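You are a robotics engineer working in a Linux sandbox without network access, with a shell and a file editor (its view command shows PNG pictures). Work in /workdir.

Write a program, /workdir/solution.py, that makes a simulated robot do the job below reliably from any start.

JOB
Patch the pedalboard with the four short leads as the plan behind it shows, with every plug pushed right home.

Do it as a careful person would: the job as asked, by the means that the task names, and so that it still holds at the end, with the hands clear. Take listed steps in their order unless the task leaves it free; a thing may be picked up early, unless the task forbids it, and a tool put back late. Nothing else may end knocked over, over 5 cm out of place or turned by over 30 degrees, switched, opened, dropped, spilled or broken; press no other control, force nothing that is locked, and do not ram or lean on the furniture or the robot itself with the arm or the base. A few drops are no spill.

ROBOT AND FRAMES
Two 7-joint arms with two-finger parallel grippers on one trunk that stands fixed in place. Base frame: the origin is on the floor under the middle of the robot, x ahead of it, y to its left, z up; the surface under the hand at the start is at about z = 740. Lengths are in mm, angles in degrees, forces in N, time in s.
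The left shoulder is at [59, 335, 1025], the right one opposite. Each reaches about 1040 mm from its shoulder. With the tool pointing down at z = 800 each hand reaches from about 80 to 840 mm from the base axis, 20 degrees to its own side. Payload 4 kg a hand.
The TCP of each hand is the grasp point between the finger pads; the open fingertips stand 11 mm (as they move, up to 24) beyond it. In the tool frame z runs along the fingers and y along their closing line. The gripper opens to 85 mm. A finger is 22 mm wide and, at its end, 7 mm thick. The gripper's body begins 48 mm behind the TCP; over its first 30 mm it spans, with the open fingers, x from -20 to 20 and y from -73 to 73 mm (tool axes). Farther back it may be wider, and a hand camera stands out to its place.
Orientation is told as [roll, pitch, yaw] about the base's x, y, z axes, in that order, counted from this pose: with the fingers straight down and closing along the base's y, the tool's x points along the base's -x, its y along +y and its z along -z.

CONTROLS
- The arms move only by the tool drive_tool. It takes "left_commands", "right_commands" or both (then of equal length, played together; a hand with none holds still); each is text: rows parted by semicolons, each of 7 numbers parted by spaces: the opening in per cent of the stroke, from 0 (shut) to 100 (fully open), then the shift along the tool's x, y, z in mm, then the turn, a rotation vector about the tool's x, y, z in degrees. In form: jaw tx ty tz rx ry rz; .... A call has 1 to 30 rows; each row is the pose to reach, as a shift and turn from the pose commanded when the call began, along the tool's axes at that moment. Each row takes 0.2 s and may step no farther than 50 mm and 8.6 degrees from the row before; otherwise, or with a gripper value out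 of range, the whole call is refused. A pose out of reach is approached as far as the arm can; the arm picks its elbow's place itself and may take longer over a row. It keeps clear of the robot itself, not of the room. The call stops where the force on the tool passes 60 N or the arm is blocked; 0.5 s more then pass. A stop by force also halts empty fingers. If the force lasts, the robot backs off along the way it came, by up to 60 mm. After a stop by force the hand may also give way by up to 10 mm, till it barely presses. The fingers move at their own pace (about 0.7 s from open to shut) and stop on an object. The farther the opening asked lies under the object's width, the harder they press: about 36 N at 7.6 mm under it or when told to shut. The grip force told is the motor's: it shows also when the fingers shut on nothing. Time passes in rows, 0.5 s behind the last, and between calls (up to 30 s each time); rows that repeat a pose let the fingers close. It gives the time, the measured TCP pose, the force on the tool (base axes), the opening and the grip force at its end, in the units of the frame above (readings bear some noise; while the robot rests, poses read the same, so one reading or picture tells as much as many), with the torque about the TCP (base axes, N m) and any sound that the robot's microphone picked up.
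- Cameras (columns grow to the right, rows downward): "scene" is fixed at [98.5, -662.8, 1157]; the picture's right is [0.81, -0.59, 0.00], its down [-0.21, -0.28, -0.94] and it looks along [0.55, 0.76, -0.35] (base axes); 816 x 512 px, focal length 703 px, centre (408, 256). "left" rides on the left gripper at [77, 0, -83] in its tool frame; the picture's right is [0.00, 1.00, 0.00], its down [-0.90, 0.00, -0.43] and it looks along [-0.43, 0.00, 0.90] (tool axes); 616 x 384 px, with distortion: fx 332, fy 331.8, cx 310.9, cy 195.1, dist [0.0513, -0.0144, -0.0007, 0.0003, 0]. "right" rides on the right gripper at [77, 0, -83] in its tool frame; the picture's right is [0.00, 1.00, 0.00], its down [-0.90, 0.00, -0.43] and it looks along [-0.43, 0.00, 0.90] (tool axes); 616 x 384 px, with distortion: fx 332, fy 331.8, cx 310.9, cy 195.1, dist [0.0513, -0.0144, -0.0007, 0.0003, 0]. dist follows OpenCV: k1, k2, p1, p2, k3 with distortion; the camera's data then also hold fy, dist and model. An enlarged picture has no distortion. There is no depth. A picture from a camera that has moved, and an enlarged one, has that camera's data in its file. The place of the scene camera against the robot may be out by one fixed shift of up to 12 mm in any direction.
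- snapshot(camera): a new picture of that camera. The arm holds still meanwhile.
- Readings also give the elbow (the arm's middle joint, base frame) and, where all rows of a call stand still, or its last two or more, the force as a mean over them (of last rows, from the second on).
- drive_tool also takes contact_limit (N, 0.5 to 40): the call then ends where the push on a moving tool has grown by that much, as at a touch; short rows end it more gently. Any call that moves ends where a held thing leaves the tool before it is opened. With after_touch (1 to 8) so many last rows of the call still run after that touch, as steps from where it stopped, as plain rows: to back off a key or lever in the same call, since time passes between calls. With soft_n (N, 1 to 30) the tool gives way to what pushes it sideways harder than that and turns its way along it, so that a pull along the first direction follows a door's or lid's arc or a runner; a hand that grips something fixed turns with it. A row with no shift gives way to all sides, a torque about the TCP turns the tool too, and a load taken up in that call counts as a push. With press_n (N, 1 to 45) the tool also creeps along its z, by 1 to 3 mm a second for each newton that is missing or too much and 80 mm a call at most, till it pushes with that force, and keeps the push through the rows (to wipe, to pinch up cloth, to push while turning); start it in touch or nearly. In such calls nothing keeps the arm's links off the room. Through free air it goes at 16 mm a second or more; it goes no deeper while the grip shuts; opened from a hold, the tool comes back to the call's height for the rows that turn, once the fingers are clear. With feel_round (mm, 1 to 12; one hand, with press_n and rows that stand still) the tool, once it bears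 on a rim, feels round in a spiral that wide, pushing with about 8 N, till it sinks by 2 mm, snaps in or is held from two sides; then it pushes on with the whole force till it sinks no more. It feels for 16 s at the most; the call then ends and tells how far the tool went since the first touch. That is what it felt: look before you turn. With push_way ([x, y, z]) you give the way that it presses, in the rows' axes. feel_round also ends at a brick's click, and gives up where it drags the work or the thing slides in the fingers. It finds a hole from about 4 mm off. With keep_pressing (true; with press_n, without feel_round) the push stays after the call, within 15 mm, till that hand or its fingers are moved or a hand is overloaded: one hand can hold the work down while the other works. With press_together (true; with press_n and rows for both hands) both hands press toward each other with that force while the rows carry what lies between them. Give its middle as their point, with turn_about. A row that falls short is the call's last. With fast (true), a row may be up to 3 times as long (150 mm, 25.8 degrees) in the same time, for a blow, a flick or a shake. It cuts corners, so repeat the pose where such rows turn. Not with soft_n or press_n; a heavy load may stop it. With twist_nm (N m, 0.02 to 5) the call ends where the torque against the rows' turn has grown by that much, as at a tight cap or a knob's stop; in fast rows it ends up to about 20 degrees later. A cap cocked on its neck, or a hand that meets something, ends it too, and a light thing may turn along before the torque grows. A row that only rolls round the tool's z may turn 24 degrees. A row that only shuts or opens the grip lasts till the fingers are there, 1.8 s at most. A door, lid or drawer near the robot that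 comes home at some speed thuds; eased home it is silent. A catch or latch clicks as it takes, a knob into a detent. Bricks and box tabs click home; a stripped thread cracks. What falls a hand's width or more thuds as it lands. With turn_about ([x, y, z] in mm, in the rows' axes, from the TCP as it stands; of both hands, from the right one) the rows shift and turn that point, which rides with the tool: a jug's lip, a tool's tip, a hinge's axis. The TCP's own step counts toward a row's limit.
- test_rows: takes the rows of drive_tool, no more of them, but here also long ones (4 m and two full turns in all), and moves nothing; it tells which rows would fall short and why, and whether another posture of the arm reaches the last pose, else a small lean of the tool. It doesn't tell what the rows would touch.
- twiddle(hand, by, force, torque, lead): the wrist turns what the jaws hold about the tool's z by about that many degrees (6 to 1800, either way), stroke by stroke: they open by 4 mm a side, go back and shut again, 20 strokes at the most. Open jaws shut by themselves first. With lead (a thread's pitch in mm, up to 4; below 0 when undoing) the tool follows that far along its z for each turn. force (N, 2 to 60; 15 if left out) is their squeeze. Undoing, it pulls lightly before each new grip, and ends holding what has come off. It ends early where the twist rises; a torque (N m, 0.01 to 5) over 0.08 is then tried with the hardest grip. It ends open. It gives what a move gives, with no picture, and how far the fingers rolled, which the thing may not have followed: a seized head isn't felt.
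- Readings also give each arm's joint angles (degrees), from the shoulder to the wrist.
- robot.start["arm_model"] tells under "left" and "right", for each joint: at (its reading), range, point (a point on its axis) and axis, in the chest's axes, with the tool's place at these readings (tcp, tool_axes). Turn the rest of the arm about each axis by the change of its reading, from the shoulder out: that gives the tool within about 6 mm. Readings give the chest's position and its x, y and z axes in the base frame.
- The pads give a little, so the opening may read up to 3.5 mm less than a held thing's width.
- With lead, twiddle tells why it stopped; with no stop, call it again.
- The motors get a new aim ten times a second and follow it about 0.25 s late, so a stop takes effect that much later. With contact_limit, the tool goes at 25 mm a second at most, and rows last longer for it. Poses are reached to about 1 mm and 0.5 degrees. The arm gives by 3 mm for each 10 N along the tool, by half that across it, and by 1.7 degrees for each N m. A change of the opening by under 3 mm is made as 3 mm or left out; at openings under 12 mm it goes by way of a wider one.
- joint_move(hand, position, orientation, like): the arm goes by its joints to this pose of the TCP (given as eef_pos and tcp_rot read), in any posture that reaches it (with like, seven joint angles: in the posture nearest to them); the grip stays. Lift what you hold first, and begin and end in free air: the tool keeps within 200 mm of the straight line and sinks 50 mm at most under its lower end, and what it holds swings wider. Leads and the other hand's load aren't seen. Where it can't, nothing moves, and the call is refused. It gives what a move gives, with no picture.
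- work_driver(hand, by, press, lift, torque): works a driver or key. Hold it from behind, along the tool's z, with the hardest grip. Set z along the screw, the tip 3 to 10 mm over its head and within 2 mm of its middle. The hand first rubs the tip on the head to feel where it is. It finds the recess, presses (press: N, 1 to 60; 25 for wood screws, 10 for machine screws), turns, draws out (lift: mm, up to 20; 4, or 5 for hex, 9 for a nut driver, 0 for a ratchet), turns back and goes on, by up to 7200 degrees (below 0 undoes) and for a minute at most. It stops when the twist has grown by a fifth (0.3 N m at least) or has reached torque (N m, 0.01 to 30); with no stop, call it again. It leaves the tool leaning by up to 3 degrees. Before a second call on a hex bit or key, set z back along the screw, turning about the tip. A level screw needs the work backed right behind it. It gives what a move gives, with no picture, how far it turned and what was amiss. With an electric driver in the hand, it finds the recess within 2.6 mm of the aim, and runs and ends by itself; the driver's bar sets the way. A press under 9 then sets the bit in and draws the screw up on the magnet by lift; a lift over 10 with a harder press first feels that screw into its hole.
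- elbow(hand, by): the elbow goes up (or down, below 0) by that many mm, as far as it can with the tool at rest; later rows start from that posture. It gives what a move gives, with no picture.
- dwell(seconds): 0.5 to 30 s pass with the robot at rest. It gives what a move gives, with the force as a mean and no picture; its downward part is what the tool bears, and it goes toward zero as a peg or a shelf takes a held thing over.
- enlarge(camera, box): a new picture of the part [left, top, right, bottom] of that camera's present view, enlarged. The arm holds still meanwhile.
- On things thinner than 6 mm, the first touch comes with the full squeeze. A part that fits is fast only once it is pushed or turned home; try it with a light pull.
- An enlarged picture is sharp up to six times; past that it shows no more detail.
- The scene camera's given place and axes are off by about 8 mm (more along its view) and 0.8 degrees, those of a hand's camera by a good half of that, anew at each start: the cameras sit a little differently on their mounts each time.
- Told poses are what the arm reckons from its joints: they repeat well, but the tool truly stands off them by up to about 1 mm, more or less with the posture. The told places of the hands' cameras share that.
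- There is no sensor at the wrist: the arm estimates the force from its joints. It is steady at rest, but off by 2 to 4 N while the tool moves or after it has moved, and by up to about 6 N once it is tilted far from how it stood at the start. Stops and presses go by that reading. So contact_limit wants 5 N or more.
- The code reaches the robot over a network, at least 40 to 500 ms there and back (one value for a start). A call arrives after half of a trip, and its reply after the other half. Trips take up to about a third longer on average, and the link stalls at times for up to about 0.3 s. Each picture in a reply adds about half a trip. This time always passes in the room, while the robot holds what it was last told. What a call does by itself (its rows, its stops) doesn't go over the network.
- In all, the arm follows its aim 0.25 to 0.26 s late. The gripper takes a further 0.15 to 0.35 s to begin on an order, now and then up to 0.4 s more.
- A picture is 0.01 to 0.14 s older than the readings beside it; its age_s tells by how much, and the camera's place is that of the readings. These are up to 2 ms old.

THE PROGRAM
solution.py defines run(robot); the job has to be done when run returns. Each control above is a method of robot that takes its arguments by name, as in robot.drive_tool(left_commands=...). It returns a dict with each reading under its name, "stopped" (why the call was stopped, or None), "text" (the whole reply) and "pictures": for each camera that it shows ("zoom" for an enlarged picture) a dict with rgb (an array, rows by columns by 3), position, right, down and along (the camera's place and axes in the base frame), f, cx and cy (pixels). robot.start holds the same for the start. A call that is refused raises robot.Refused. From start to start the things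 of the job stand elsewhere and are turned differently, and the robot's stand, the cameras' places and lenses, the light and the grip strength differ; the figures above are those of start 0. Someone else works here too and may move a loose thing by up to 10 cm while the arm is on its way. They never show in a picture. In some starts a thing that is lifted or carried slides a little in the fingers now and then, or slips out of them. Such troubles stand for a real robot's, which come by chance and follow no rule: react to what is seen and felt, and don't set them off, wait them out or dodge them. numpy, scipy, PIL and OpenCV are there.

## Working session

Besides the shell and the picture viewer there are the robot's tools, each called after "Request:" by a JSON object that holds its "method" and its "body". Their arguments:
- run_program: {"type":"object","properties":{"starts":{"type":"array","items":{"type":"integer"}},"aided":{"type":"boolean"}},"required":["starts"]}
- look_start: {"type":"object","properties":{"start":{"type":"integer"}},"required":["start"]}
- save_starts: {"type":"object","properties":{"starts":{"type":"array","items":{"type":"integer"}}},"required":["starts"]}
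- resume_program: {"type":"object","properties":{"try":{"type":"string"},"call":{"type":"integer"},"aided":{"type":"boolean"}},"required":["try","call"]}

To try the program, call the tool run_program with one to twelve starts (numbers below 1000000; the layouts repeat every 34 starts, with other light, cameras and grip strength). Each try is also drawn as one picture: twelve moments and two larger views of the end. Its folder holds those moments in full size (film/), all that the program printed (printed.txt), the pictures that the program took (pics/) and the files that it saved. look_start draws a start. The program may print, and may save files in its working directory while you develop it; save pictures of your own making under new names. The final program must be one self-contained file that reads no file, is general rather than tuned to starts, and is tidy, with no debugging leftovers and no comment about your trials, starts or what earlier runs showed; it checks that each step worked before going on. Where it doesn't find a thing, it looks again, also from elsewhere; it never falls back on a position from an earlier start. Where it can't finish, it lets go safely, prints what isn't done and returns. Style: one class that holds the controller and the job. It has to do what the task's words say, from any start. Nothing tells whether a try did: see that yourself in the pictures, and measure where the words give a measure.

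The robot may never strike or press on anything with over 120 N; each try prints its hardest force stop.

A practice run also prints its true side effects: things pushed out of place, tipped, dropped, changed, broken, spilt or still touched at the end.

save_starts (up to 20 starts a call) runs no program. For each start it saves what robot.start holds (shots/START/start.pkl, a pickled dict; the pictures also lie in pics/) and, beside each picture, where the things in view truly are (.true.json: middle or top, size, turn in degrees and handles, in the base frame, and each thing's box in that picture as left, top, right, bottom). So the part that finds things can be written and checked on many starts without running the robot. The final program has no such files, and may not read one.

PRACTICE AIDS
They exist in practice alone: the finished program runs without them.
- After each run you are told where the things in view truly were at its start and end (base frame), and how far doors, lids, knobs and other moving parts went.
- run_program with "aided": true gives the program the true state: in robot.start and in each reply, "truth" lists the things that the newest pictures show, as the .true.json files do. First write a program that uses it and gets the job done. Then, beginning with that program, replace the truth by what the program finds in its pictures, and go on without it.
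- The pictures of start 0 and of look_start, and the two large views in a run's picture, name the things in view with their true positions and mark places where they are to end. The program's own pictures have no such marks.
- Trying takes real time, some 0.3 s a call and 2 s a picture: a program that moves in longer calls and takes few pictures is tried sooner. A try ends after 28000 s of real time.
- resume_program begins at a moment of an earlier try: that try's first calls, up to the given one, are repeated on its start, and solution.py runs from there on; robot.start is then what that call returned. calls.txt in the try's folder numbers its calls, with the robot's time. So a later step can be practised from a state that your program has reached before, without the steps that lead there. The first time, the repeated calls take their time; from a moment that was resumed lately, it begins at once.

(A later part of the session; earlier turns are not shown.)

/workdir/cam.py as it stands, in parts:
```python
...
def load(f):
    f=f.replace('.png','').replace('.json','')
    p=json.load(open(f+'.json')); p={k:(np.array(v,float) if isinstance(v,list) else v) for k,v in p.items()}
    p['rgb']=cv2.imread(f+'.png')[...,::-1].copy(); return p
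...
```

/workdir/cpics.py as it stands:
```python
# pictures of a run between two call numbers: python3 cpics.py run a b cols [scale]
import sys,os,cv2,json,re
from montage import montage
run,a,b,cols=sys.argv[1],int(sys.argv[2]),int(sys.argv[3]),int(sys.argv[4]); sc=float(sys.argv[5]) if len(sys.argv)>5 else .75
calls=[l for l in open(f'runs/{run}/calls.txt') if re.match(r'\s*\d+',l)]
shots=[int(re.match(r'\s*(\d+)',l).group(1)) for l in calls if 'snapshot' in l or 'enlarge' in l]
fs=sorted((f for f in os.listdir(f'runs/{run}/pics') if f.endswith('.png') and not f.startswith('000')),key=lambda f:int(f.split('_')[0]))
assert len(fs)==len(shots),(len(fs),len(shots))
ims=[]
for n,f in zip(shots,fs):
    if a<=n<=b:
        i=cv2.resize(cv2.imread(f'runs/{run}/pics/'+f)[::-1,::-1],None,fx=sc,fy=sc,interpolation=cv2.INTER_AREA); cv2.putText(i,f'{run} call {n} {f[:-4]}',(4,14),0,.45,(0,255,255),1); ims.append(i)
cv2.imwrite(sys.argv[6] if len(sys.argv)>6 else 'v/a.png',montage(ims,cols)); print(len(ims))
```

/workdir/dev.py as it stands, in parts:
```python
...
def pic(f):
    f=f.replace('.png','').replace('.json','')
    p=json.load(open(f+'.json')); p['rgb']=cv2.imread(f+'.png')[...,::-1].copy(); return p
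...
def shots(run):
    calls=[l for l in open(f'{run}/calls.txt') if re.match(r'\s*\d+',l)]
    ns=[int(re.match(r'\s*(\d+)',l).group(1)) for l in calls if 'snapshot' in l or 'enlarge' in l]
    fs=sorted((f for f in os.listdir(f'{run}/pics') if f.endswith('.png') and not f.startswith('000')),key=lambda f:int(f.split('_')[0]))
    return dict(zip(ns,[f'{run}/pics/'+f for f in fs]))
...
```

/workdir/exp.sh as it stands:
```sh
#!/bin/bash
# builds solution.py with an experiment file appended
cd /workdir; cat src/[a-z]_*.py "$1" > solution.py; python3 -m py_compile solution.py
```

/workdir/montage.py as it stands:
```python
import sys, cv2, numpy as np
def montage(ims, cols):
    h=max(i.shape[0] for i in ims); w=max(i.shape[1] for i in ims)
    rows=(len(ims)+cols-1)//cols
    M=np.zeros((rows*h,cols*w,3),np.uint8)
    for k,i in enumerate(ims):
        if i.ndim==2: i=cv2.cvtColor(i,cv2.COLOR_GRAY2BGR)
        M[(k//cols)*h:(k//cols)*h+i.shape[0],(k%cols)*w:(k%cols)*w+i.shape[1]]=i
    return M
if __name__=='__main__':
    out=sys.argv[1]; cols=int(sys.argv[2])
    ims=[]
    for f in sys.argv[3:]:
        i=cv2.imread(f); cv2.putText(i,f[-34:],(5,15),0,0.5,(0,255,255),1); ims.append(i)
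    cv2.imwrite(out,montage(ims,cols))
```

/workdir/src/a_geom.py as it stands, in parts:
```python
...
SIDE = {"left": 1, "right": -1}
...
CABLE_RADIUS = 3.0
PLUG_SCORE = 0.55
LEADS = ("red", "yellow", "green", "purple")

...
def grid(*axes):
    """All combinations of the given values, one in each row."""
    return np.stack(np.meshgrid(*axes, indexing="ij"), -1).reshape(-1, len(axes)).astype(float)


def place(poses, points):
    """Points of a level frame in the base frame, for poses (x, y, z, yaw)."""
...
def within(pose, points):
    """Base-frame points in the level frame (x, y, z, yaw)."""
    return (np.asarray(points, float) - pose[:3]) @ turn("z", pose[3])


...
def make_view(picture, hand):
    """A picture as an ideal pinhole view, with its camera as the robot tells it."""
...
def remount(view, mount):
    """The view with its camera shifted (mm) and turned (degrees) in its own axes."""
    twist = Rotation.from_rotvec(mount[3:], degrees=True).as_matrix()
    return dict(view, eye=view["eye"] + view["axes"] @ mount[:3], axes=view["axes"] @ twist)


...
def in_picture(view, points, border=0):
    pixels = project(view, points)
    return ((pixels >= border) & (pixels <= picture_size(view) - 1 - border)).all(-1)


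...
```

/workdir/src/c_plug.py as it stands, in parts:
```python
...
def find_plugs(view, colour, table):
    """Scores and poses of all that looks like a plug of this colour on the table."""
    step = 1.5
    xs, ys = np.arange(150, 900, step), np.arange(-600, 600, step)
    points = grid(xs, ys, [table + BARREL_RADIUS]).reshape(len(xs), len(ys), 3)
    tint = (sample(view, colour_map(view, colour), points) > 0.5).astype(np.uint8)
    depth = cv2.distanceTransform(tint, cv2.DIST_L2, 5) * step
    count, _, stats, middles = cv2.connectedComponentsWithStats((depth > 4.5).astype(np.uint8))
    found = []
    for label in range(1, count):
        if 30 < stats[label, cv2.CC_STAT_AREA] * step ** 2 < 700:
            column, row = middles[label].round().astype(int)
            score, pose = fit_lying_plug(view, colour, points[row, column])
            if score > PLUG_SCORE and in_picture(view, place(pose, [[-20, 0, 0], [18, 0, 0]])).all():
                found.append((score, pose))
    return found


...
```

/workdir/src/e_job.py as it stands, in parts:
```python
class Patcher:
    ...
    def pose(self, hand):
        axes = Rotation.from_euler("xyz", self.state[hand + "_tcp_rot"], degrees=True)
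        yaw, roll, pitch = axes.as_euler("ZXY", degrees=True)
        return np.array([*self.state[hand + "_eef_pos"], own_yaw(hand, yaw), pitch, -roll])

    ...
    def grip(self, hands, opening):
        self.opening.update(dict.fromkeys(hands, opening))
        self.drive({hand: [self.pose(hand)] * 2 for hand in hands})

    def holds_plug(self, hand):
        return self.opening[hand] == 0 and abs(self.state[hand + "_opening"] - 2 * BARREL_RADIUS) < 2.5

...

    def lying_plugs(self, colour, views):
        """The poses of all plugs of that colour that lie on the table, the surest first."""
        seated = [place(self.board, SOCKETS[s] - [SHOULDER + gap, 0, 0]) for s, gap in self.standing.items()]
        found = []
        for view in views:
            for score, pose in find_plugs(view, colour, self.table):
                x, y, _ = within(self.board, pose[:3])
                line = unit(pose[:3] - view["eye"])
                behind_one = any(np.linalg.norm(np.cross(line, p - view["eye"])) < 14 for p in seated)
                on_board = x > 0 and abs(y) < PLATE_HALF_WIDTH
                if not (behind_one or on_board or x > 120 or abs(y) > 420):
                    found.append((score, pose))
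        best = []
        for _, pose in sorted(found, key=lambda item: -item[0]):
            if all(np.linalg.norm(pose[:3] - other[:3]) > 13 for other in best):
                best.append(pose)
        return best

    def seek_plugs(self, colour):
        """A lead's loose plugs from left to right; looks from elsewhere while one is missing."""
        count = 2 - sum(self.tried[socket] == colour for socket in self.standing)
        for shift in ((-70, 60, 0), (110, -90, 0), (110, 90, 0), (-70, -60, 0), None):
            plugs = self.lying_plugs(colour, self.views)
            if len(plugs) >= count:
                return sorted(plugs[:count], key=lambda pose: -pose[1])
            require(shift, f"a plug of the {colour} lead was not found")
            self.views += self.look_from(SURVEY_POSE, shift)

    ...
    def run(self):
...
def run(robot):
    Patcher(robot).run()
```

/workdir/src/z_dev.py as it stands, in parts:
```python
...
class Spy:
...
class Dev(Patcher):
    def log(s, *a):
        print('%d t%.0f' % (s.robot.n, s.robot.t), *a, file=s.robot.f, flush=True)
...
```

Request:
{"method": "run_program", "body": {"starts": [2,3,7,13,14], "aided": true}}

```text
start 2: the program ran to its end; ended at 1207 s after 675 calls; force stops 0; side effects: none; picture: runs/022_start2/film.png
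truly, at the start (base frame, mm): red patch lead middle [501.0, 23.0, 743.0]; red jack plug middle [509.0, 230.0, 747.0], turned 158.0 degrees; red jack plug middle [494.0, -184.0, 747.0], turned 167.0 degrees; yellow patch lead middle [563.0, 9.0, 743.0]; yellow jack plug middle [563.0, 216.0, 747.0], turned 174.0 degrees; yellow jack plug middle [562.0, -198.0, 747.0], turned 3.0 degrees; green patch lead middle [621.0, -8.0, 743.0]; green jack plug middle [620.0, 199.0, 747.0], turned 164.0 degrees; green jack plug middle [622.0, -215.0, 747.0], turned 18.0 degrees; purple patch lead middle [669.0, -8.0, 743.0]; purple jack plug middle [671.0, 199.0, 747.0], turned 174.0 degrees; purple jack plug middle [667.0, -215.0, 747.0], turned 3.0 degrees; red scrap tray middle [598.0, 320.0, 756.0], turned -90.0 degrees; green blade switch middle [533.0, -345.0, 763.0], turned -90.0 degrees; blue shielding can middle [575.0, 515.0, 841.0], turned -90.0 degrees; cream switch tip middle [508.0, -410.0, 748.0], turned -90.0 degrees
truly, at the end (base frame, mm): red patch lead middle [605.0, 70.0, 770.0]; red jack plug middle [704.0, 181.0, 781.0], turned -86.0 degrees; red jack plug middle [705.0, -47.0, 781.0], turned -91.0 degrees; yellow patch lead middle [595.0, -86.0, 765.0]; yellow jack plug middle [705.0, 1.0, 781.0], turned -88.0 degrees; yellow jack plug middle [706.0, -161.0, 781.0], turned -120.0 degrees; green patch lead middle [598.0, -19.0, 763.0]; green jack plug middle [705.0, 67.0, 781.0], turned -89.0 degrees; green jack plug middle [705.0, -113.0, 781.0], turned -93.0 degrees; purple patch lead middle [591.0, 167.0, 762.0]; purple jack plug middle [704.0, 229.0, 781.0], turned -88.0 degrees; purple jack plug middle [704.0, 115.0, 781.0], turned -91.0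 degrees; red scrap tray middle [598.0, 320.0, 756.0], turned -90.0 degrees; green blade switch middle [533.0, -345.0, 763.0], turned -90.0 degrees; blue shielding can middle [575.0, 515.0, 841.0], turned -90.0 degrees; cream switch tip middle [508.0, -410.0, 748.0], turned -90.0 degrees
provoked
provoked
provoked
provoked
provoked
provoked
provoked
provoked
t 1206.1

start 3: the program ran to its end; ended at 1255 s after 691 calls; force stops 0; side effects: none; picture: runs/022_start3/film.png
truly, at the start (base frame, mm): red patch lead middle [455.0, 81.0, 743.0]; red jack plug middle [454.0, 288.0, 747.0], turned 160.0 degrees; red jack plug middle [457.0, -126.0, 747.0], turned 169.0 degrees; yellow patch lead middle [526.0, 21.0, 743.0]; yellow jack plug middle [535.0, 227.0, 747.0], turned 172.0 degrees; yellow jack plug middle [516.0, -186.0, 747.0], turned 1.0 degrees; green patch lead middle [590.0, 30.0, 743.0]; green jack plug middle [591.0, 237.0, 747.0], turned 163.0 degrees; green jack plug middle [589.0, -177.0, 747.0], turned 18.0 degrees; purple patch lead middle [631.0, 39.0, 743.0]; purple jack plug middle [632.0, 246.0, 747.0], turned 174.0 degrees; purple jack plug middle [630.0, -168.0, 747.0], turned 3.0 degrees; red scrap tray middle [548.0, 370.0, 756.0], turned -90.0 degrees; green blade switch middle [483.0, -295.0, 763.0], turned -90.0 degrees; blue shielding can middle [525.0, 565.0, 841.0], turned -90.0 degrees; cream switch tip middle [458.0, -360.0, 748.0], turned -90.0 degrees
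truly, at the end (base frame, mm): red patch lead middle [554.0, 116.0, 771.0]; red jack plug middle [654.0, 228.0, 781.0], turned -89.0 degrees; red jack plug middle [656.0, 0.0, 781.0], turned -90.0 degrees; yellow patch lead middle [546.0, -39.0, 766.0]; yellow jack plug middle [655.0, 48.0, 781.0], turned -89.0 degrees; yellow jack plug middle [657.0, -114.0, 781.0], turned -94.0 degrees; green patch lead middle [549.0, 27.0, 763.0]; green jack plug middle [655.0, 114.0, 781.0], turned -89.0 degrees; green jack plug middle [656.0, -66.0, 781.0], turned -91.0 degrees; purple patch lead middle [541.0, 214.0, 761.0]; purple jack plug middle [653.0, 276.0, 781.0], turned -48.0 degrees; purple jack plug middle [654.0, 162.0, 781.0], turned -91.0 degrees; red scrap tray middle [548.0, 370.0, 756.0], turned -90.0 degrees; green blade switch middle [483.0, -295.0, 763.0], turned -90.0 degrees; blue shielding can middle [525.0, 565.0, 841.0], turned -90.0 degrees; cream switch tip middle [458.0, -360.0, 748.0], turned -90.0 degrees
provoked
provoked
provoked
provoked
provoked
provoked
provoked
a hand did not reach its place
provoked
t 1254.8

start 7: the program ran to its end; ended at 1202 s after 707 calls; force stops 0; side effects: none; picture: runs/022_start7/film.png
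truly, at the start (base frame, mm): red patch lead middle [511.0, -18.0, 743.0]; red jack plug middle [522.0, 189.0, 747.0], turned 157.0 degrees; red jack plug middle [502.0, -224.0, 747.0], turned 166.0 degrees; yellow patch lead middle [595.0, -7.0, 743.0]; yellow jack plug middle [597.0, 200.0, 747.0], turned 174.0 degrees; yellow jack plug middle [593.0, -214.0, 747.0], turned 3.0 degrees; green patch lead middle [631.0, -16.0, 743.0]; green jack plug middle [631.0, 191.0, 747.0], turned 163.0 degrees; green jack plug middle [631.0, -223.0, 747.0], turned 21.0 degrees; purple patch lead middle [692.0, 67.0, 743.0]; purple jack plug middle [715.0, 272.0, 748.0], turned 89.0 degrees; purple jack plug middle [667.0, -139.0, 747.0], turned 21.0 degrees; green blade switch middle [533.0, -345.0, 763.0], turned -90.0 degrees; red scrap tray middle [598.0, 320.0, 756.0], turned -90.0 degrees; cream switch tip middle [508.0, -410.0, 748.0], turned -90.0 degrees; blue shielding can middle [575.0, 515.0, 841.0], turned -90.0 degrees
truly, at the end (base frame, mm): red patch lead middle [603.0, 0.0, 771.0]; red jack plug middle [693.0, 119.0, 781.0], turned -81.0 degrees; red jack plug middle [713.0, -108.0, 781.0], turned -86.0 degrees; yellow patch lead middle [607.0, -156.0, 765.0]; yellow jack plug middle [709.0, -61.0, 781.0], turned -84.0 degrees; yellow jack plug middle [723.0, -222.0, 781.0], turned -87.0 degrees; green patch lead middle [604.0, -90.0, 763.0]; green jack plug middle [703.0, 5.0, 781.0], turned -84.0 degrees; green jack plug middle [719.0, -174.0, 781.0], turned -99.0 degrees; purple patch lead middle [581.0, 97.0, 762.0]; purple jack plug middle [689.0, 167.0, 781.0], turned -83.0 degrees; purple jack plug middle [699.0, 53.0, 781.0], turned -86.0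 degrees; green blade switch middle [533.0, -345.0, 763.0], turned -90.0 degrees; cream switch tip middle [508.0, -410.0, 748.0], turned -90.0 degrees; red scrap tray middle [598.0, 321.0, 756.0], turned -90.0 degrees; red pickguard middle [672.0, -418.0, 763.0], turned -90.0 degrees
provoked
provoked
provoked
provoked
provoked
provoked
provoked
provoked
t 1201.8

start 13: the program ran to its end; ended at 1202 s after 669 calls; force stops 0; side effects: none; picture: runs/022_start13/film.png
truly, at the start (base frame, mm): red patch lead middle [517.0, -110.0, 743.0]; red jack plug middle [524.0, 97.0, 747.0], turned 158.0 degrees; red jack plug middle [511.0, -317.0, 747.0], turned 167.0 degrees; yellow patch lead middle [583.0, -105.0, 743.0]; yellow jack plug middle [581.0, 102.0, 747.0], turned 175.0 degrees; yellow jack plug middle [585.0, -312.0, 747.0], turned 4.0 degrees; green patch lead middle [641.0, -115.0, 743.0]; green jack plug middle [642.0, 92.0, 747.0], turned 163.0 degrees; green jack plug middle [641.0, -322.0, 747.0], turned 18.0 degrees; purple patch lead middle [678.0, -92.0, 743.0]; purple jack plug middle [682.0, 115.0, 747.0], turned 173.0 degrees; purple jack plug middle [675.0, -299.0, 747.0], turned 2.0 degrees; red scrap tray middle [598.0, 220.0, 756.0], turned -90.0 degrees; green blade switch middle [533.0, -445.0, 763.0], turned -90.0 degrees; blue shielding can middle [575.0, 415.0, 841.0], turned -90.0 degrees; cream switch tip middle [508.0, -510.0, 748.0], turned -90.0 degrees
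truly, at the end (base frame, mm): red patch lead middle [610.0, -36.0, 770.0]; red jack plug middle [707.0, 77.0, 781.0], turned -86.0 degrees; red jack plug middle [713.0, -151.0, 781.0], turned -90.0 degrees; yellow patch lead middle [604.0, -191.0, 764.0]; yellow jack plug middle [711.0, -103.0, 781.0], turned -88.0 degrees; yellow jack plug middle [716.0, -265.0, 781.0], turned -90.0 degrees; green patch lead middle [605.0, -125.0, 763.0]; green jack plug middle [710.0, -37.0, 781.0], turned -87.0 degrees; green jack plug middle [714.0, -217.0, 781.0], turned -97.0 degrees; purple patch lead middle [594.0, 62.0, 762.0]; purple jack plug middle [705.0, 125.0, 781.0], turned -87.0 degrees; purple jack plug middle [709.0, 11.0, 781.0], turned -89.0 degrees; red scrap tray middle [598.0, 220.0, 756.0], turned -90.0 degrees; green blade switch middle [533.0, -445.0, 763.0], turned -90.0 degrees; cream switch tip middle [508.0, -510.0, 748.0], turned -90.0 degrees; blue shielding can middle [575.0, 415.0, 841.0], turned -90.0 degrees
provoked
provoked
provoked
provoked
provoked
provoked
provoked
provoked
t 1201.0

start 14: the program ran to its end; ended at 1767 s after 848 calls; force stops 0; side effects: none; picture: runs/022_start14/film.png
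truly, at the start (base frame, mm): red patch lead middle [454.0, -64.0, 743.0]; red jack plug middle [431.0, 142.0, 747.0], turned 166.0 degrees; red jack plug middle [477.0, -269.0, 747.0], turned 175.0 degrees; yellow patch lead middle [534.0, -97.0, 743.0]; yellow jack plug middle [538.0, 110.0, 747.0], turned 173.0 degrees; yellow jack plug middle [529.0, -304.0, 747.0], turned 2.0 degrees; green patch lead middle [586.0, -88.0, 743.0]; green jack plug middle [593.0, 119.0, 747.0], turned 159.0 degrees; green jack plug middle [580.0, -295.0, 747.0], turned 20.0 degrees; purple patch lead middle [660.0, 9.0, 743.0]; purple jack plug middle [709.0, 210.0, 747.0], turned -8.0 degrees; purple jack plug middle [610.0, -192.0, 747.0], turned 156.0 degrees; red scrap tray middle [548.0, 220.0, 756.0], turned -90.0 degrees; green blade switch middle [483.0, -445.0, 763.0], turned -90.0 degrees; cream switch tip middle [458.0, -510.0, 748.0], turned -90.0 degrees; blue shielding can middle [525.0, 415.0, 841.0], turned -90.0 degrees
truly, at the end (base frame, mm): red patch lead middle [475.0, -245.0, 755.0]; red jack plug middle [671.0, -196.0, 781.0], turned -89.0 degrees; red jack plug middle [290.0, -335.0, 747.0], turned 120.0 degrees; yellow patch lead middle [561.0, -234.0, 764.0]; yellow jack plug middle [671.0, -148.0, 781.0], turned -89.0 degrees; yellow jack plug middle [671.0, -310.0, 781.0], turned -97.0 degrees; green patch lead middle [565.0, -168.0, 761.0]; green jack plug middle [671.0, -82.0, 781.0], turned -89.0 degrees; green jack plug middle [671.0, -262.0, 781.0], turned -93.0 degrees; purple patch lead middle [558.0, 20.0, 762.0]; purple jack plug middle [671.0, 80.0, 781.0], turned -89.0 degrees; purple jack plug middle [671.0, -34.0, 781.0], turned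 -90.0 degrees; green blade switch middle [483.0, -445.0, 763.0], turned -90.0 degrees; pedalboard middle [746.0, -115.0, 781.0], turned -90.0 degrees; red scrap tray middle [556.0, 231.0, 756.0], turned -92.0 degrees; cream switch tip middle [458.0, -510.0, 748.0], turned -90.0 degrees
provoked
provoked
provoked
provoked
provoked
provoked
provoked
provoked
the red plug was not picked up
the red plug was not picked up
the red plug was not picked up
the red plug was not picked up
the red cable was not reached
the red plug was not picked up
the red plug was not picked up
the red plug was not picked up
the red plug was not picked up
the red plug was not picked up
the red plug was not picked up
the red plug was not picked up
the red plug was not picked up
the red plug was not picked up
not done: no plug is home in socket 2, counted from the left
t 1766.6
```

```bash
cd /workdir && grep -E "TROUBLE|UNSEEN|TUG|GAVE|touch|grip|CLUT" runs/022_start14/log.txt | sed 's/  */ /g' | cut -c1-190 | awk '$1>=560 && $1<=800'; grep -B6 "did not reach" runs/022_start3/log.txt | sed 's/  */ /g' | cut -c1-260
```

```text
583 t1255 touch l d [-0.3 -0.4 -1.9 -0.2 0.1 -0. ] F [-0.9 0. -0.7] 28.1 stopped in row 5 (left hand): the force [-352.4 185.8 -14. ] [ 87.6 -10. 0. ] 
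585 t1258 grip l d [0. 0. 0. 0. 0. 0.] F [-1.1 0. -1. ] 14.0 [-352.7 185.5 -14.9] [87.4 -9.9 -0. ] ([324.0, 89.0, 747.0], 90) 
585 t1258 CLUTTER 0.0 
595 t1283 TROUBLE provoked ('fail', 1)
602 t1302 TROUBLE provoked []
616 t1330 touch l d [-0.1 -0.1 -1.9 0.1 -0.1 -0. ] F [-1.8 1.2 4.2] 28.1 [-352.2 186.2 -14. ] [ 87.7 -10. 0. ] 
618 t1333 grip l d [0. 0. 0. 0. 0. 0.] F [-0.3 0.7 0.1] 14.0 [-352.1 185.8 -15.3] [87.7 -9.7 -0. ] ([324.0, 90.0, 747.0], 90) 
618 t1333 CLUTTER 0.0 
628 t1358 TROUBLE provoked ('fail', 5)
635 t1377 TROUBLE provoked []
649 t1404 touch l d [ 0.3 -0.6 -1.9 0.3 -0.1 0.2] F [-1.5 -0.2 4.9] 28.4 [-351.9 185.7 -14. ] [ 86.2 -10. 0. ] 
651 t1407 grip l d [0. 0. 0. 0. 0. 0.] F [-1.3 0.4 1.7] 14.0 [-351.8 185.9 -15. ] [ 86.6 -10.2 0.2] ([325.0, 90.0, 747.0], 90) 
651 t1407 CLUTTER 0.0 
680 t1468 TROUBLE the red plug was not picked up []
690 t1487 TROUBLE the red plug was not picked up []
702 t1507 TROUBLE the red plug was not picked up []
713 t1528 UNSEEN [592.5 178.5 748.1 8.2] 
713 t1528 TROUBLE the red plug was not picked up ['taken']
727 t1554 touch l d [ 2. -0.5 8.3 -0.3 -0.6 -0.3] F [-1.5 0.3 3.6] 31.3 stopped in row 11 (left hand): the force [-133.8 301. -15.5] [-21.9 0. 0. ] 
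729 t1562 TROUBLE the red cable was not reached []
741 t1583 TROUBLE the red plug was not picked up []
754 t1608 TROUBLE the red plug was not picked up []
766 t1629 TROUBLE the red plug was not picked up []
778 t1650 TROUBLE the red plug was not picked up []
790 t1669 TROUBLE the red plug was not picked up []
544 t979 TROUBLE provoked ('fail', 1)
551 t996 TROUBLE provoked []
556 t1003 inspect [660.3 81.3 781.4 0.6] ([730.0, 81.0, 781.0], -89.0) 0p 0.96 0.2 | 2p 0.98 0.4 | 6g 0.99 -0.1 | 3g 0.96 0.0 | 7y 0.90 -1.3 | 4y 0.99 -0.1 | 1r 0.00 9.8 [0, 2, 3, 4, 6, 7]
568 t1025 touch l d [-0.4 -0.3 -2.2 -0.1 -0. -0. ] F [-1.5 0.4 1. ] 27.9 [-359.8 175.5 -14. ] [ 88.4 -10. 0. ] 
570 t1028 grip l d [0. 0. 0. 0. 0. 0.] F [-1.8 -0.5 -2.9] 14.1 [-359.4 175. -15.9] [88.2 -9.7 0.4] ([300.0, 270.0, 747.0], 90) 
570 t1028 CLUTTER 0.0 
572 t1032 TROUBLE a hand did not reach its place ['left hand out of reach, approached as far as the arm can: row 1 (row 1: joint 3, 7 at its end (1 is at the shoulder); short by 13.0 mm and 5.0 degrees)']
```

```bash
cd /workdir && python3 cpics.py 022_start14 600 612 2 1 && cat dev.py | head -60
```

```text
4
import glob, pickle, numpy as np
src=''.join(open(f).read() for f in sorted(glob.glob('/workdir/src/[a-d]_*.py')))
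exec(src)
from montage import montage
np.set_printoptions(precision=2,suppress=True,linewidth=200)
import json
def pic(f):
    f=f.replace('.png','').replace('.json','')
    p=json.load(open(f+'.json')); p['rgb']=cv2.imread(f+'.png')[...,::-1].copy(); return p
def bgr(v): return v['rgb'].clip(0,255).astype('u1')[...,::-1].copy()
import os,re
def shots(run):
    calls=[l for l in open(f'{run}/calls.txt') if re.match(r'\s*\d+',l)]
    ns=[int(re.match(r'\s*(\d+)',l).group(1)) for l in calls if 'snapshot' in l or 'enlarge' in l]
    fs=sorted((f for f in os.listdir(f'{run}/pics') if f.endswith('.png') and not f.startswith('000')),key=lambda f:int(f.split('_')[0]))
    return dict(zip(ns,[f'{run}/pics/'+f for f in fs]))
def inspections(run):
    D=pickle.load(open(run+'/data.pkl','rb')); S=shots(run); m=[d for d in D if d['tag']=='measured'][-1]['mounts']
    for d in D:
        if d['tag']=='inspect': yield d,[remount(make_view(pic(S[d['n']-1+k]),h),m[h]) for k,h in enumerate(SIDE)]
```

View /workdir/v/a.png

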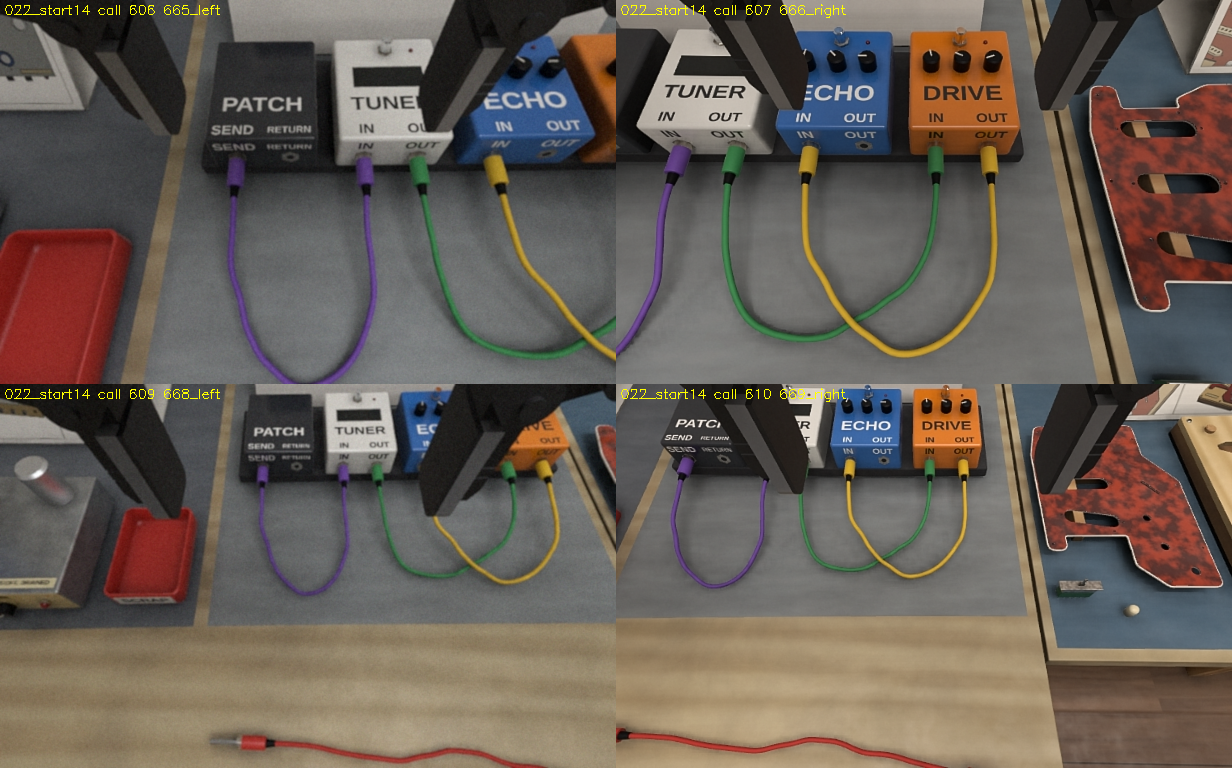

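```bash
cd /workdir && cat > fp.py <<'E'
from dev import *
import sys
from multiprocessing import Pool
def one(run):
    out=[]
    D=pickle.load(open(run+'/data.pkl','rb')); S=shots(run); m=[d for d in D if d['tag']=='measured'][-1]['mounts']
    for d in D:
        if d['tag']!='inspect': continue
        for k,n in enumerate((d['n']-1,d['n'],d['n']+2,d['n']+3)):
            if n not in S: continue
            h=list(SIDE)[k%2]
            v=remount(make_view(pic(S[n]),h),m[h])
            for c in ('red','yellow'):
                for sc,p in find_plugs(v,c,d['board'][2]-40):
                    w=within(d['board'],p[:3])
                    if (w[0]>0 and abs(w[1])<235) or w[0]>120 or abs(w[1])>420: continue
                    out.append((run[5:],n,k,c,round(float(sc),2),*np.round(w[:2]).tolist(),round(p[3]),p.tolist()))
    return out
if __name__=='__main__':
    runs=[r for r in sorted(glob.glob('runs/01[789]_*')+glob.glob('runs/022_*')) if os.path.exists(r+'/data.pkl')]
    R=sum(Pool(8).map(one,runs),[]); pickle.dump(R,open('fp.pkl','wb')); print(len(R))
E
nproc; time python3 fp.py && python3 - <<'E'
import pickle,numpy as np
R=pickle.load(open('/workdir/fp.pkl','rb'))
for c in ('red','yellow'):
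    r=[x for x in R if x[3]==c]
    out=[x for x in r if abs(x[6])>262 and x[5]>-240]
    ins=[x for x in r if not(abs(x[6])>262 and x[5]>-240) and x[5]<-60]
    print(c,len(out),np.percentile([x[4] for x in ins],[0,1,5,25,50,100]))
    for x in sorted(out,key=lambda x:-x[4])[:25]: print('  ',x[:8])
    print('  low:'); 
    for x in sorted(ins,key=lambda x:x[4])[:8]: print('  ',x[:8])
E
```

```text
2
2801
red 67 [0.6    0.7814 0.91   0.96   0.98   1.    ]
   ('018_start14', 29, 3, 'red', 0.76, -92.0, 292.0, 5)
   ('022_start14', 437, 3, 'red', 0.76, -82.0, 296.0, 7)
   ('017_start19', 190, 3, 'red', 0.75, -77.0, 284.0, 5)
   ('019_start314159', 53, 3, 'red', 0.75, -64.0, 300.0, 7)
   ('022_start14', 171, 3, 'red', 0.75, -82.0, 297.0, 6)
   ('017_start27', 254, 3, 'red', 0.74, -71.0, 294.0, 9)
   ('022_start14', 79, 3, 'red', 0.74, -92.0, 292.0, 5)
   ('022_start14', 125, 3, 'red', 0.74, -87.0, 294.0, 6)
   ('022_start14', 577, 3, 'red', 0.74, -82.0, 296.0, 7)
   ('017_start27', 28, 3, 'red', 0.73, -72.0, 293.0, 8)
   ('022_start14', 610, 3, 'red', 0.73, -83.0, 296.0, 7)
   ('017_start27', 316, 3, 'red', 0.72, -70.0, 294.0, 6)
   ('019_start314159', 228, 3, 'red', 0.71, -65.0, 299.0, 7)
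   ('022_start14', 54, 3, 'red', 0.71, -92.0, 291.0, 8)
   ('019_start314159', 294, 3, 'red', 0.7, -65.0, 300.0, 3)
   ('022_start7', 236, 3, 'red', 0.7, -40.0, 313.0, 11)
   ('022_start7', 443, 3, 'red', 0.7, -41.0, 313.0, 11)
   ('019_start314159', 128, 3, 'red', 0.69, -64.0, 300.0, 3)
   ('022_start14', 541, 3, 'red', 0.69, -82.0, 296.0, 8)
   ('022_start7', 575, 3, 'red', 0.69, -41.0, 312.0, 11)
   ('018_start14', 310, 3, 'red', 0.68, -83.0, 295.0, 8)
   ('022_start7', 203, 3, 'red', 0.68, -40.0, 313.0, 7)
   ('022_start7', 375, 3, 'red', 0.68, -40.0, 311.0, 25)
   ('022_start7', 170, 3, 'red', 0.67, -41.0, 314.0, 6)
   ('022_start7', 707, 3, 'red', 0.67, -41.0, 312.0, 11)
  low:
   ('017_start24', 1043, 0, 'red', 0.6, -113.0, -109.0, 114)
   ('017_start24', 1189, 0, 'red', 0.63, -118.0, -113.0, 133)
   ('017_start24', 1585, 0, 'red', 0.66, -117.0, -108.0, -71)
   ('017_start30', 28, 3, 'red', 0.72, -214.0, 226.0, 95)
   ('019_start99998', 27, 2, 'red', 0.73, -211.0, -232.0, -87)
   ('017_start26', 910, 2, 'red', 0.74, -375.0, -61.0, -122)
   ('019_start7777', 27, 2, 'red', 0.74, -187.0, -235.0, -93)
   ('019_start654321', 27, 2, 'red', 0.76, -186.0, -233.0, -93)
yellow 0 [0.56   0.7387 0.78   0.93   0.98   1.    ]
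  low:
   ('019_start101', 103, 3, 'yellow', 0.56, -315.0, 178.0, -83)
   ('018_start32', 227, 3, 'yellow', 0.58, -312.0, 177.0, -84)
   ('018_start5', 268, 3, 'yellow', 0.58, -316.0, 178.0, -83)
   ('019_start1003', 161, 3, 'yellow', 0.66, -315.0, 175.0, 90)
   ('017_start21', 191, 3, 'yellow', 0.67, -314.0, 178.0, 89)
   ('022_start13', 104, 3, 'yellow', 0.7, -315.0, 175.0, 92)
   ('017_start21', 223, 3, 'yellow', 0.71, -315.0, 179.0, 93)
   ('019_start12345', 28, 2, 'yellow', 0.71, -146.0, -254.0, -94)
real	4m40.146s
user	8m34.338s
sys	0m26.921s
```

```bash
cd /workdir && python3 - <<'E'
from dev import *
R=pickle.load(open('fp.pkl','rb')); cache={}
keep=[];drop=[]
for x in R:
    run='runs/'+x[0]
    if run not in cache:
        D=pickle.load(open(run+'/data.pkl','rb')); cache[run]=(shots(run),[d for d in D if d['tag']=='measured'][-1]['mounts'])
    S,m=cache[run]; h=list(SIDE)[x[2]%2]
    p=json.load(open(S[x[1]][:-4]+'.json')); p['rgb']=np.zeros((384,616,3),'u1'); p['dist']=None
    v=remount(make_view(p,h),m[h]); pose=np.array(x[8])
    (keep if in_picture(v,place(pose,grid([-28,28],[-12,12],[0]))).all() else drop).append(x)
f=lambda x:abs(x[6])>262 and x[5]>-240
print('kept',len(keep),'dropped',len(drop))
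print('kept outer',[x[:8] for x in keep if f(x)])
print('kept low',[x[:8] for x in sorted(keep,key=lambda x:x[4])[:12]])
# plugs lost altogether
lost=[x for x in drop if not f(x) and not any(y[0]==x[0] and abs(y[1]-x[1])<5 and y[3]==x[3] and np.hypot(y[5]-x[5],y[6]-x[6])<13 for y in keep)]
print('lost',len(lost),[x[:8] for x in lost[:20]])
E
```

```text
kept 2469 dropped 332
kept outer []
kept low [('018_start24', 394, 0, 'red', 0.65, -1.0, 148.0, -4), ('022_start2', 637, 0, 'red', 0.68, -0.0, 149.0, 3), ('022_start2', 604, 0, 'red', 0.7, -0.0, 149.0, 4), ('017_start26', 325, 2, 'yellow', 0.74, -106.0, 12.0, 39), ('019_start314159', 390, 0, 'red', 0.74, -1.0, 148.0, -1), ('017_start26', 348, 2, 'yellow', 0.75, -103.0, 11.0, 35), ('017_start29', 374, 0, 'red', 0.75, -0.0, 147.0, -2), ('018_start5', 398, 0, 'red', 0.75, -2.0, 148.0, -3), ('018_start0', 389, 0, 'red', 0.77, -0.0, 150.0, 0), ('018_start11', 415, 0, 'red', 0.77, -0.0, 148.0, 3), ('017_start19', 28, 3, 'yellow', 0.78, -137.0, -208.0, -87), ('017_start24', 1624, 2, 'red', 0.78, -119.0, -110.0, -70)]
lost 50 [('017_start24', 1412, 2, 'yellow', 0.96, -355.0, 58.0, 120), ('017_start24', 1413, 3, 'yellow', 0.97, -356.0, 59.0, 119), ('017_start24', 1696, 2, 'yellow', 0.96, -361.0, 36.0, 113), ('017_start24', 1697, 3, 'yellow', 0.98, -361.0, 37.0, 113), ('017_start24', 1732, 2, 'yellow', 0.96, -360.0, 35.0, 115), ('017_start24', 1733, 3, 'yellow', 0.97, -360.0, 35.0, 115), ('017_start24', 1768, 2, 'yellow', 0.96, -360.0, 35.0, 116), ('017_start24', 1769, 3, 'yellow', 0.98, -360.0, 35.0, 115), ('017_start24', 1806, 2, 'yellow', 0.96, -360.0, 35.0, 114), ('017_start24', 1807, 3, 'yellow', 0.97, -360.0, 35.0, 115), ('017_start24', 1844, 2, 'yellow', 0.96, -360.0, 34.0, 114), ('017_start24', 1845, 3, 'yellow', 0.98, -360.0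, 35.0, 116), ('017_start24', 1880, 2, 'yellow', 0.97, -360.0, 35.0, 115), ('017_start24', 1881, 3, 'yellow', 0.98, -360.0, 35.0, 115), ('017_start24', 1916, 2, 'yellow', 0.95, -360.0, 35.0, 115), ('017_start24', 1917, 3, 'yellow', 0.98, -360.0, 35.0, 116), ('017_start24', 1952, 2, 'yellow', 0.97, -360.0, 35.0, 116), ('017_start24', 1953, 3, 'yellow', 0.97, -360.0, 35.0, 115), ('017_start24', 1988, 2, 'yellow', 0.96, -360.0, 35.0, 116), ('017_start24', 1989, 3, 'yellow', 0.98, -360.0, 35.0, 116)]
```

```bash
cd /workdir && cat > fp2.py <<'E'
from dev import *
import collections
R=pickle.load(open('fp.pkl','rb')); cache={}; V=[]
for x in R:
    run='runs/'+x[0]
    if run not in cache:
        D=pickle.load(open(run+'/data.pkl','rb')); cache[run]=(shots(run),[d for d in D if d['tag']=='measured'][-1]['mounts'])
    S,m=cache[run]; h=list(SIDE)[x[2]%2]
    p=json.load(open(S[x[1]][:-4]+'.json')); p['rgb']=np.zeros((384,616,3),'u1'); p['dist']=None
    v=remount(make_view(p,h),m[h]); v['rgb']=np.broadcast_to(0,(384,616,3)); V.append(v)
f=lambda x:abs(x[6])>262 and x[5]>-240
for al,ac in ((28,12),(20,12),(22,11),(20,10)):
    ok=[in_picture(v,place(np.array(x[8]),grid([-al,al],[-ac,ac],[0]))).all() for x,v in zip(R,V)]
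    keep=[x for x,o in zip(R,ok) if o]; drop=[x for x,o in zip(R,ok) if not o]
    lost=[x for x in drop if not f(x) and not any(y[0]==x[0] and abs(y[1]-x[1])<5 and y[3]==x[3] and np.hypot(y[5]-x[5],y[6]-x[6])<13 for y in keep)]
    print(al,ac,'outer',[x[:8] for x in keep if f(x)],'lost',collections.Counter(x[0] for x in lost),'low',[x[3:8] for x in sorted(keep,key=lambda x:x[4]) if x[5]<-10][:4])
E
python3 fp2.py
```

```text
28 12 outer [] lost Counter({'017_start24': 24, '017_start26': 8, '019_start1003': 5, '022_start13': 5, '022_start3': 4, '022_start2': 3, '022_start7': 1}) low [('yellow', 0.74, -106.0, 12.0, 39), ('yellow', 0.75, -103.0, 11.0, 35), ('yellow', 0.78, -137.0, -208.0, -87), ('red', 0.78, -119.0, -110.0, -70)]
20 12 outer [] lost Counter({'017_start26': 6, '019_start1003': 5, '022_start13': 4, '022_start2': 3, '017_start24': 2, '022_start3': 2}) low [('yellow', 0.67, -314.0, 178.0, 89), ('yellow', 0.71, -315.0, 179.0, 93), ('yellow', 0.71, -146.0, -254.0, -94), ('yellow', 0.72, -314.0, 178.0, 91)]
22 11 outer [] lost Counter({'017_start26': 6, '022_start3': 4, '017_start24': 2, '019_start1003': 2, '022_start13': 2}) low [('yellow', 0.67, -314.0, 178.0, 89), ('yellow', 0.71, -315.0, 179.0, 93), ('yellow', 0.72, -314.0, 178.0, 91), ('yellow', 0.72, -314.0, 179.0, 95)]
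20 10 outer [] lost Counter({'017_start26': 6}) low [('yellow', 0.67, -314.0, 178.0, 89), ('yellow', 0.71, -315.0, 179.0, 93), ('yellow', 0.71, -146.0, -254.0, -94), ('yellow', 0.72, -314.0, 178.0, 91)]
```

```bash
cd /workdir && python3 - <<'E'
import pickle,numpy as np
R=[x for x in pickle.load(open('fp.pkl','rb')) if x[5]<-10 and not(abs(x[6])>262 and x[5]>-240)]
import collections
G=collections.defaultdict(list)
for x in R: G[(x[0],x[1]-[0,1,3,4][x[2]],x[3])].append(x)
best=[]
for k,g in G.items():
    b=[]
    for x in sorted(g,key=lambda x:-x[4]):
        if all(np.hypot(x[5]-y[5],x[6]-y[6])>13 for y in b): b.append(x)
    best+=b
print(len(best),np.percentile([x[4] for x in best],[0,.5,1,2,5,25]))
for x in sorted(best,key=lambda x:x[4])[:14]: print(x[:8])
E
```

```text
1832 [0.74 0.91 0.92 0.94 0.95 0.97]
('017_start26', 910, 2, 'red', 0.74, -375.0, -61.0, -122)
('017_start24', 1447, 1, 'red', 0.86, -116.0, -109.0, -72)
('017_start24', 1622, 1, 'red', 0.88, -117.0, -110.0, -71)
('017_start24', 1658, 1, 'red', 0.88, -117.0, -110.0, -71)
('017_start24', 1694, 1, 'red', 0.88, -117.0, -110.0, -71)
('017_start24', 1730, 1, 'red', 0.88, -117.0, -109.0, -71)
('017_start24', 1766, 1, 'red', 0.88, -117.0, -110.0, -71)
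('019_start12345', 53, 2, 'red', 0.9, -357.0, 179.0, 89)
('019_start12345', 230, 2, 'red', 0.9, -358.0, 179.0, 90)
('017_start22', 27, 2, 'red', 0.91, -183.0, -169.0, -82)
('019_start12345', 103, 2, 'red', 0.91, -357.0, 179.0, 90)
('019_start12345', 331, 2, 'red', 0.91, -357.0, 179.0, 90)
('022_start13', 29, 3, 'red', 0.91, -211.0, -228.0, -91)
('017_start19', 53, 3, 'red', 0.92, -360.0, -206.0, -91)
```

```bash
cd /workdir && python3 - <<'E'
def edit(p,pairs):
    s=open(p).read()
    for a,b in pairs:
        assert s.count(a)==1,a
        s=s.replace(a,b)
    open(p,'w').write(s)
edit('src/a_geom.py',[("PLUG_SCORE = 0.55\n","LEAST_SCORE, SURE_SCORE = 0.55, 0.8\n")])
edit('src/c_plug.py',[("if score > PLUG_SCORE and in_picture(view, place(pose, [[-20, 0, 0], [18, 0, 0]])).all():","if in_picture(view, place(pose, grid([-22, 22], [-11, 11], [0]))).all():")])
edit('src/e_job.py',[("def lying_plugs(self, colour, views):","def lying_plugs(self, colour, views, least=LEAST_SCORE):"),
("if not (behind_one or on_board or x > 120 or abs(y) > 420):","if score > least and not (behind_one or on_board or x > 120 or abs(y) > 420):"),
("looks from elsewhere while one is missing.","looks from elsewhere while one is in doubt."),
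("            plugs = self.lying_plugs(colour, self.views)\n            if len(plugs) >= count:","            plugs = self.lying_plugs(colour, self.views, SURE_SCORE if shift else LEAST_SCORE)\n            if len(plugs) >= count:")])
E
cat > x6.py <<'E'

# provoked faults, for practice only
class Sab(Dev):
    carries = 0
    def move(s, paths, pace=45.0, **o):
        held = [h for h in paths if s.holds_plug(h)]
        if held and pace == 25:
            s.carries += 1
            if s.carries in s.when:
                f = s.rng.uniform(0, 1); h = held[s.rng.integers(len(held))]
                s.log('TROUBLE provoked drop', h, s.carries, round(f, 2), sorted(s.home))
                if len(paths[h]) == 2 and s.pose(h)[2] < s.table + 40:
                    Dev.move(s, {k: [p[0], p[0] + f * (p[1] - p[0])] for k, p in paths.items()}, pace); paths = {k: p[1:] for k, p in paths.items()}
                else:
                    Dev.move(s, {k: [s.pose(k) + f * (p[0] - s.pose(k))] for k, p in paths.items()}, pace)
                s.grip([h], 30); s.grip([h], 0)
        return Dev.move(s, paths, pace, **o)
def run(robot):
    d = Sab(Spy(robot)); d.data = []; d.rng = np.random.default_rng(int(abs(robot.start['left_eef_pos'][0]) * 10))
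    d.when = {d.rng.integers(1, 5), *d.rng.choice(np.arange(6, 15), 2, replace=False)}
    try: d.run()
    except Exception: d.log(traceback.format_exc()); print(traceback.format_exc()[-400:])
    print('t', d.robot.t)
    pickle.dump(d.data, open('data.pkl', 'wb'))
E
./exp.sh x6.py
```

```text
(no output)
```

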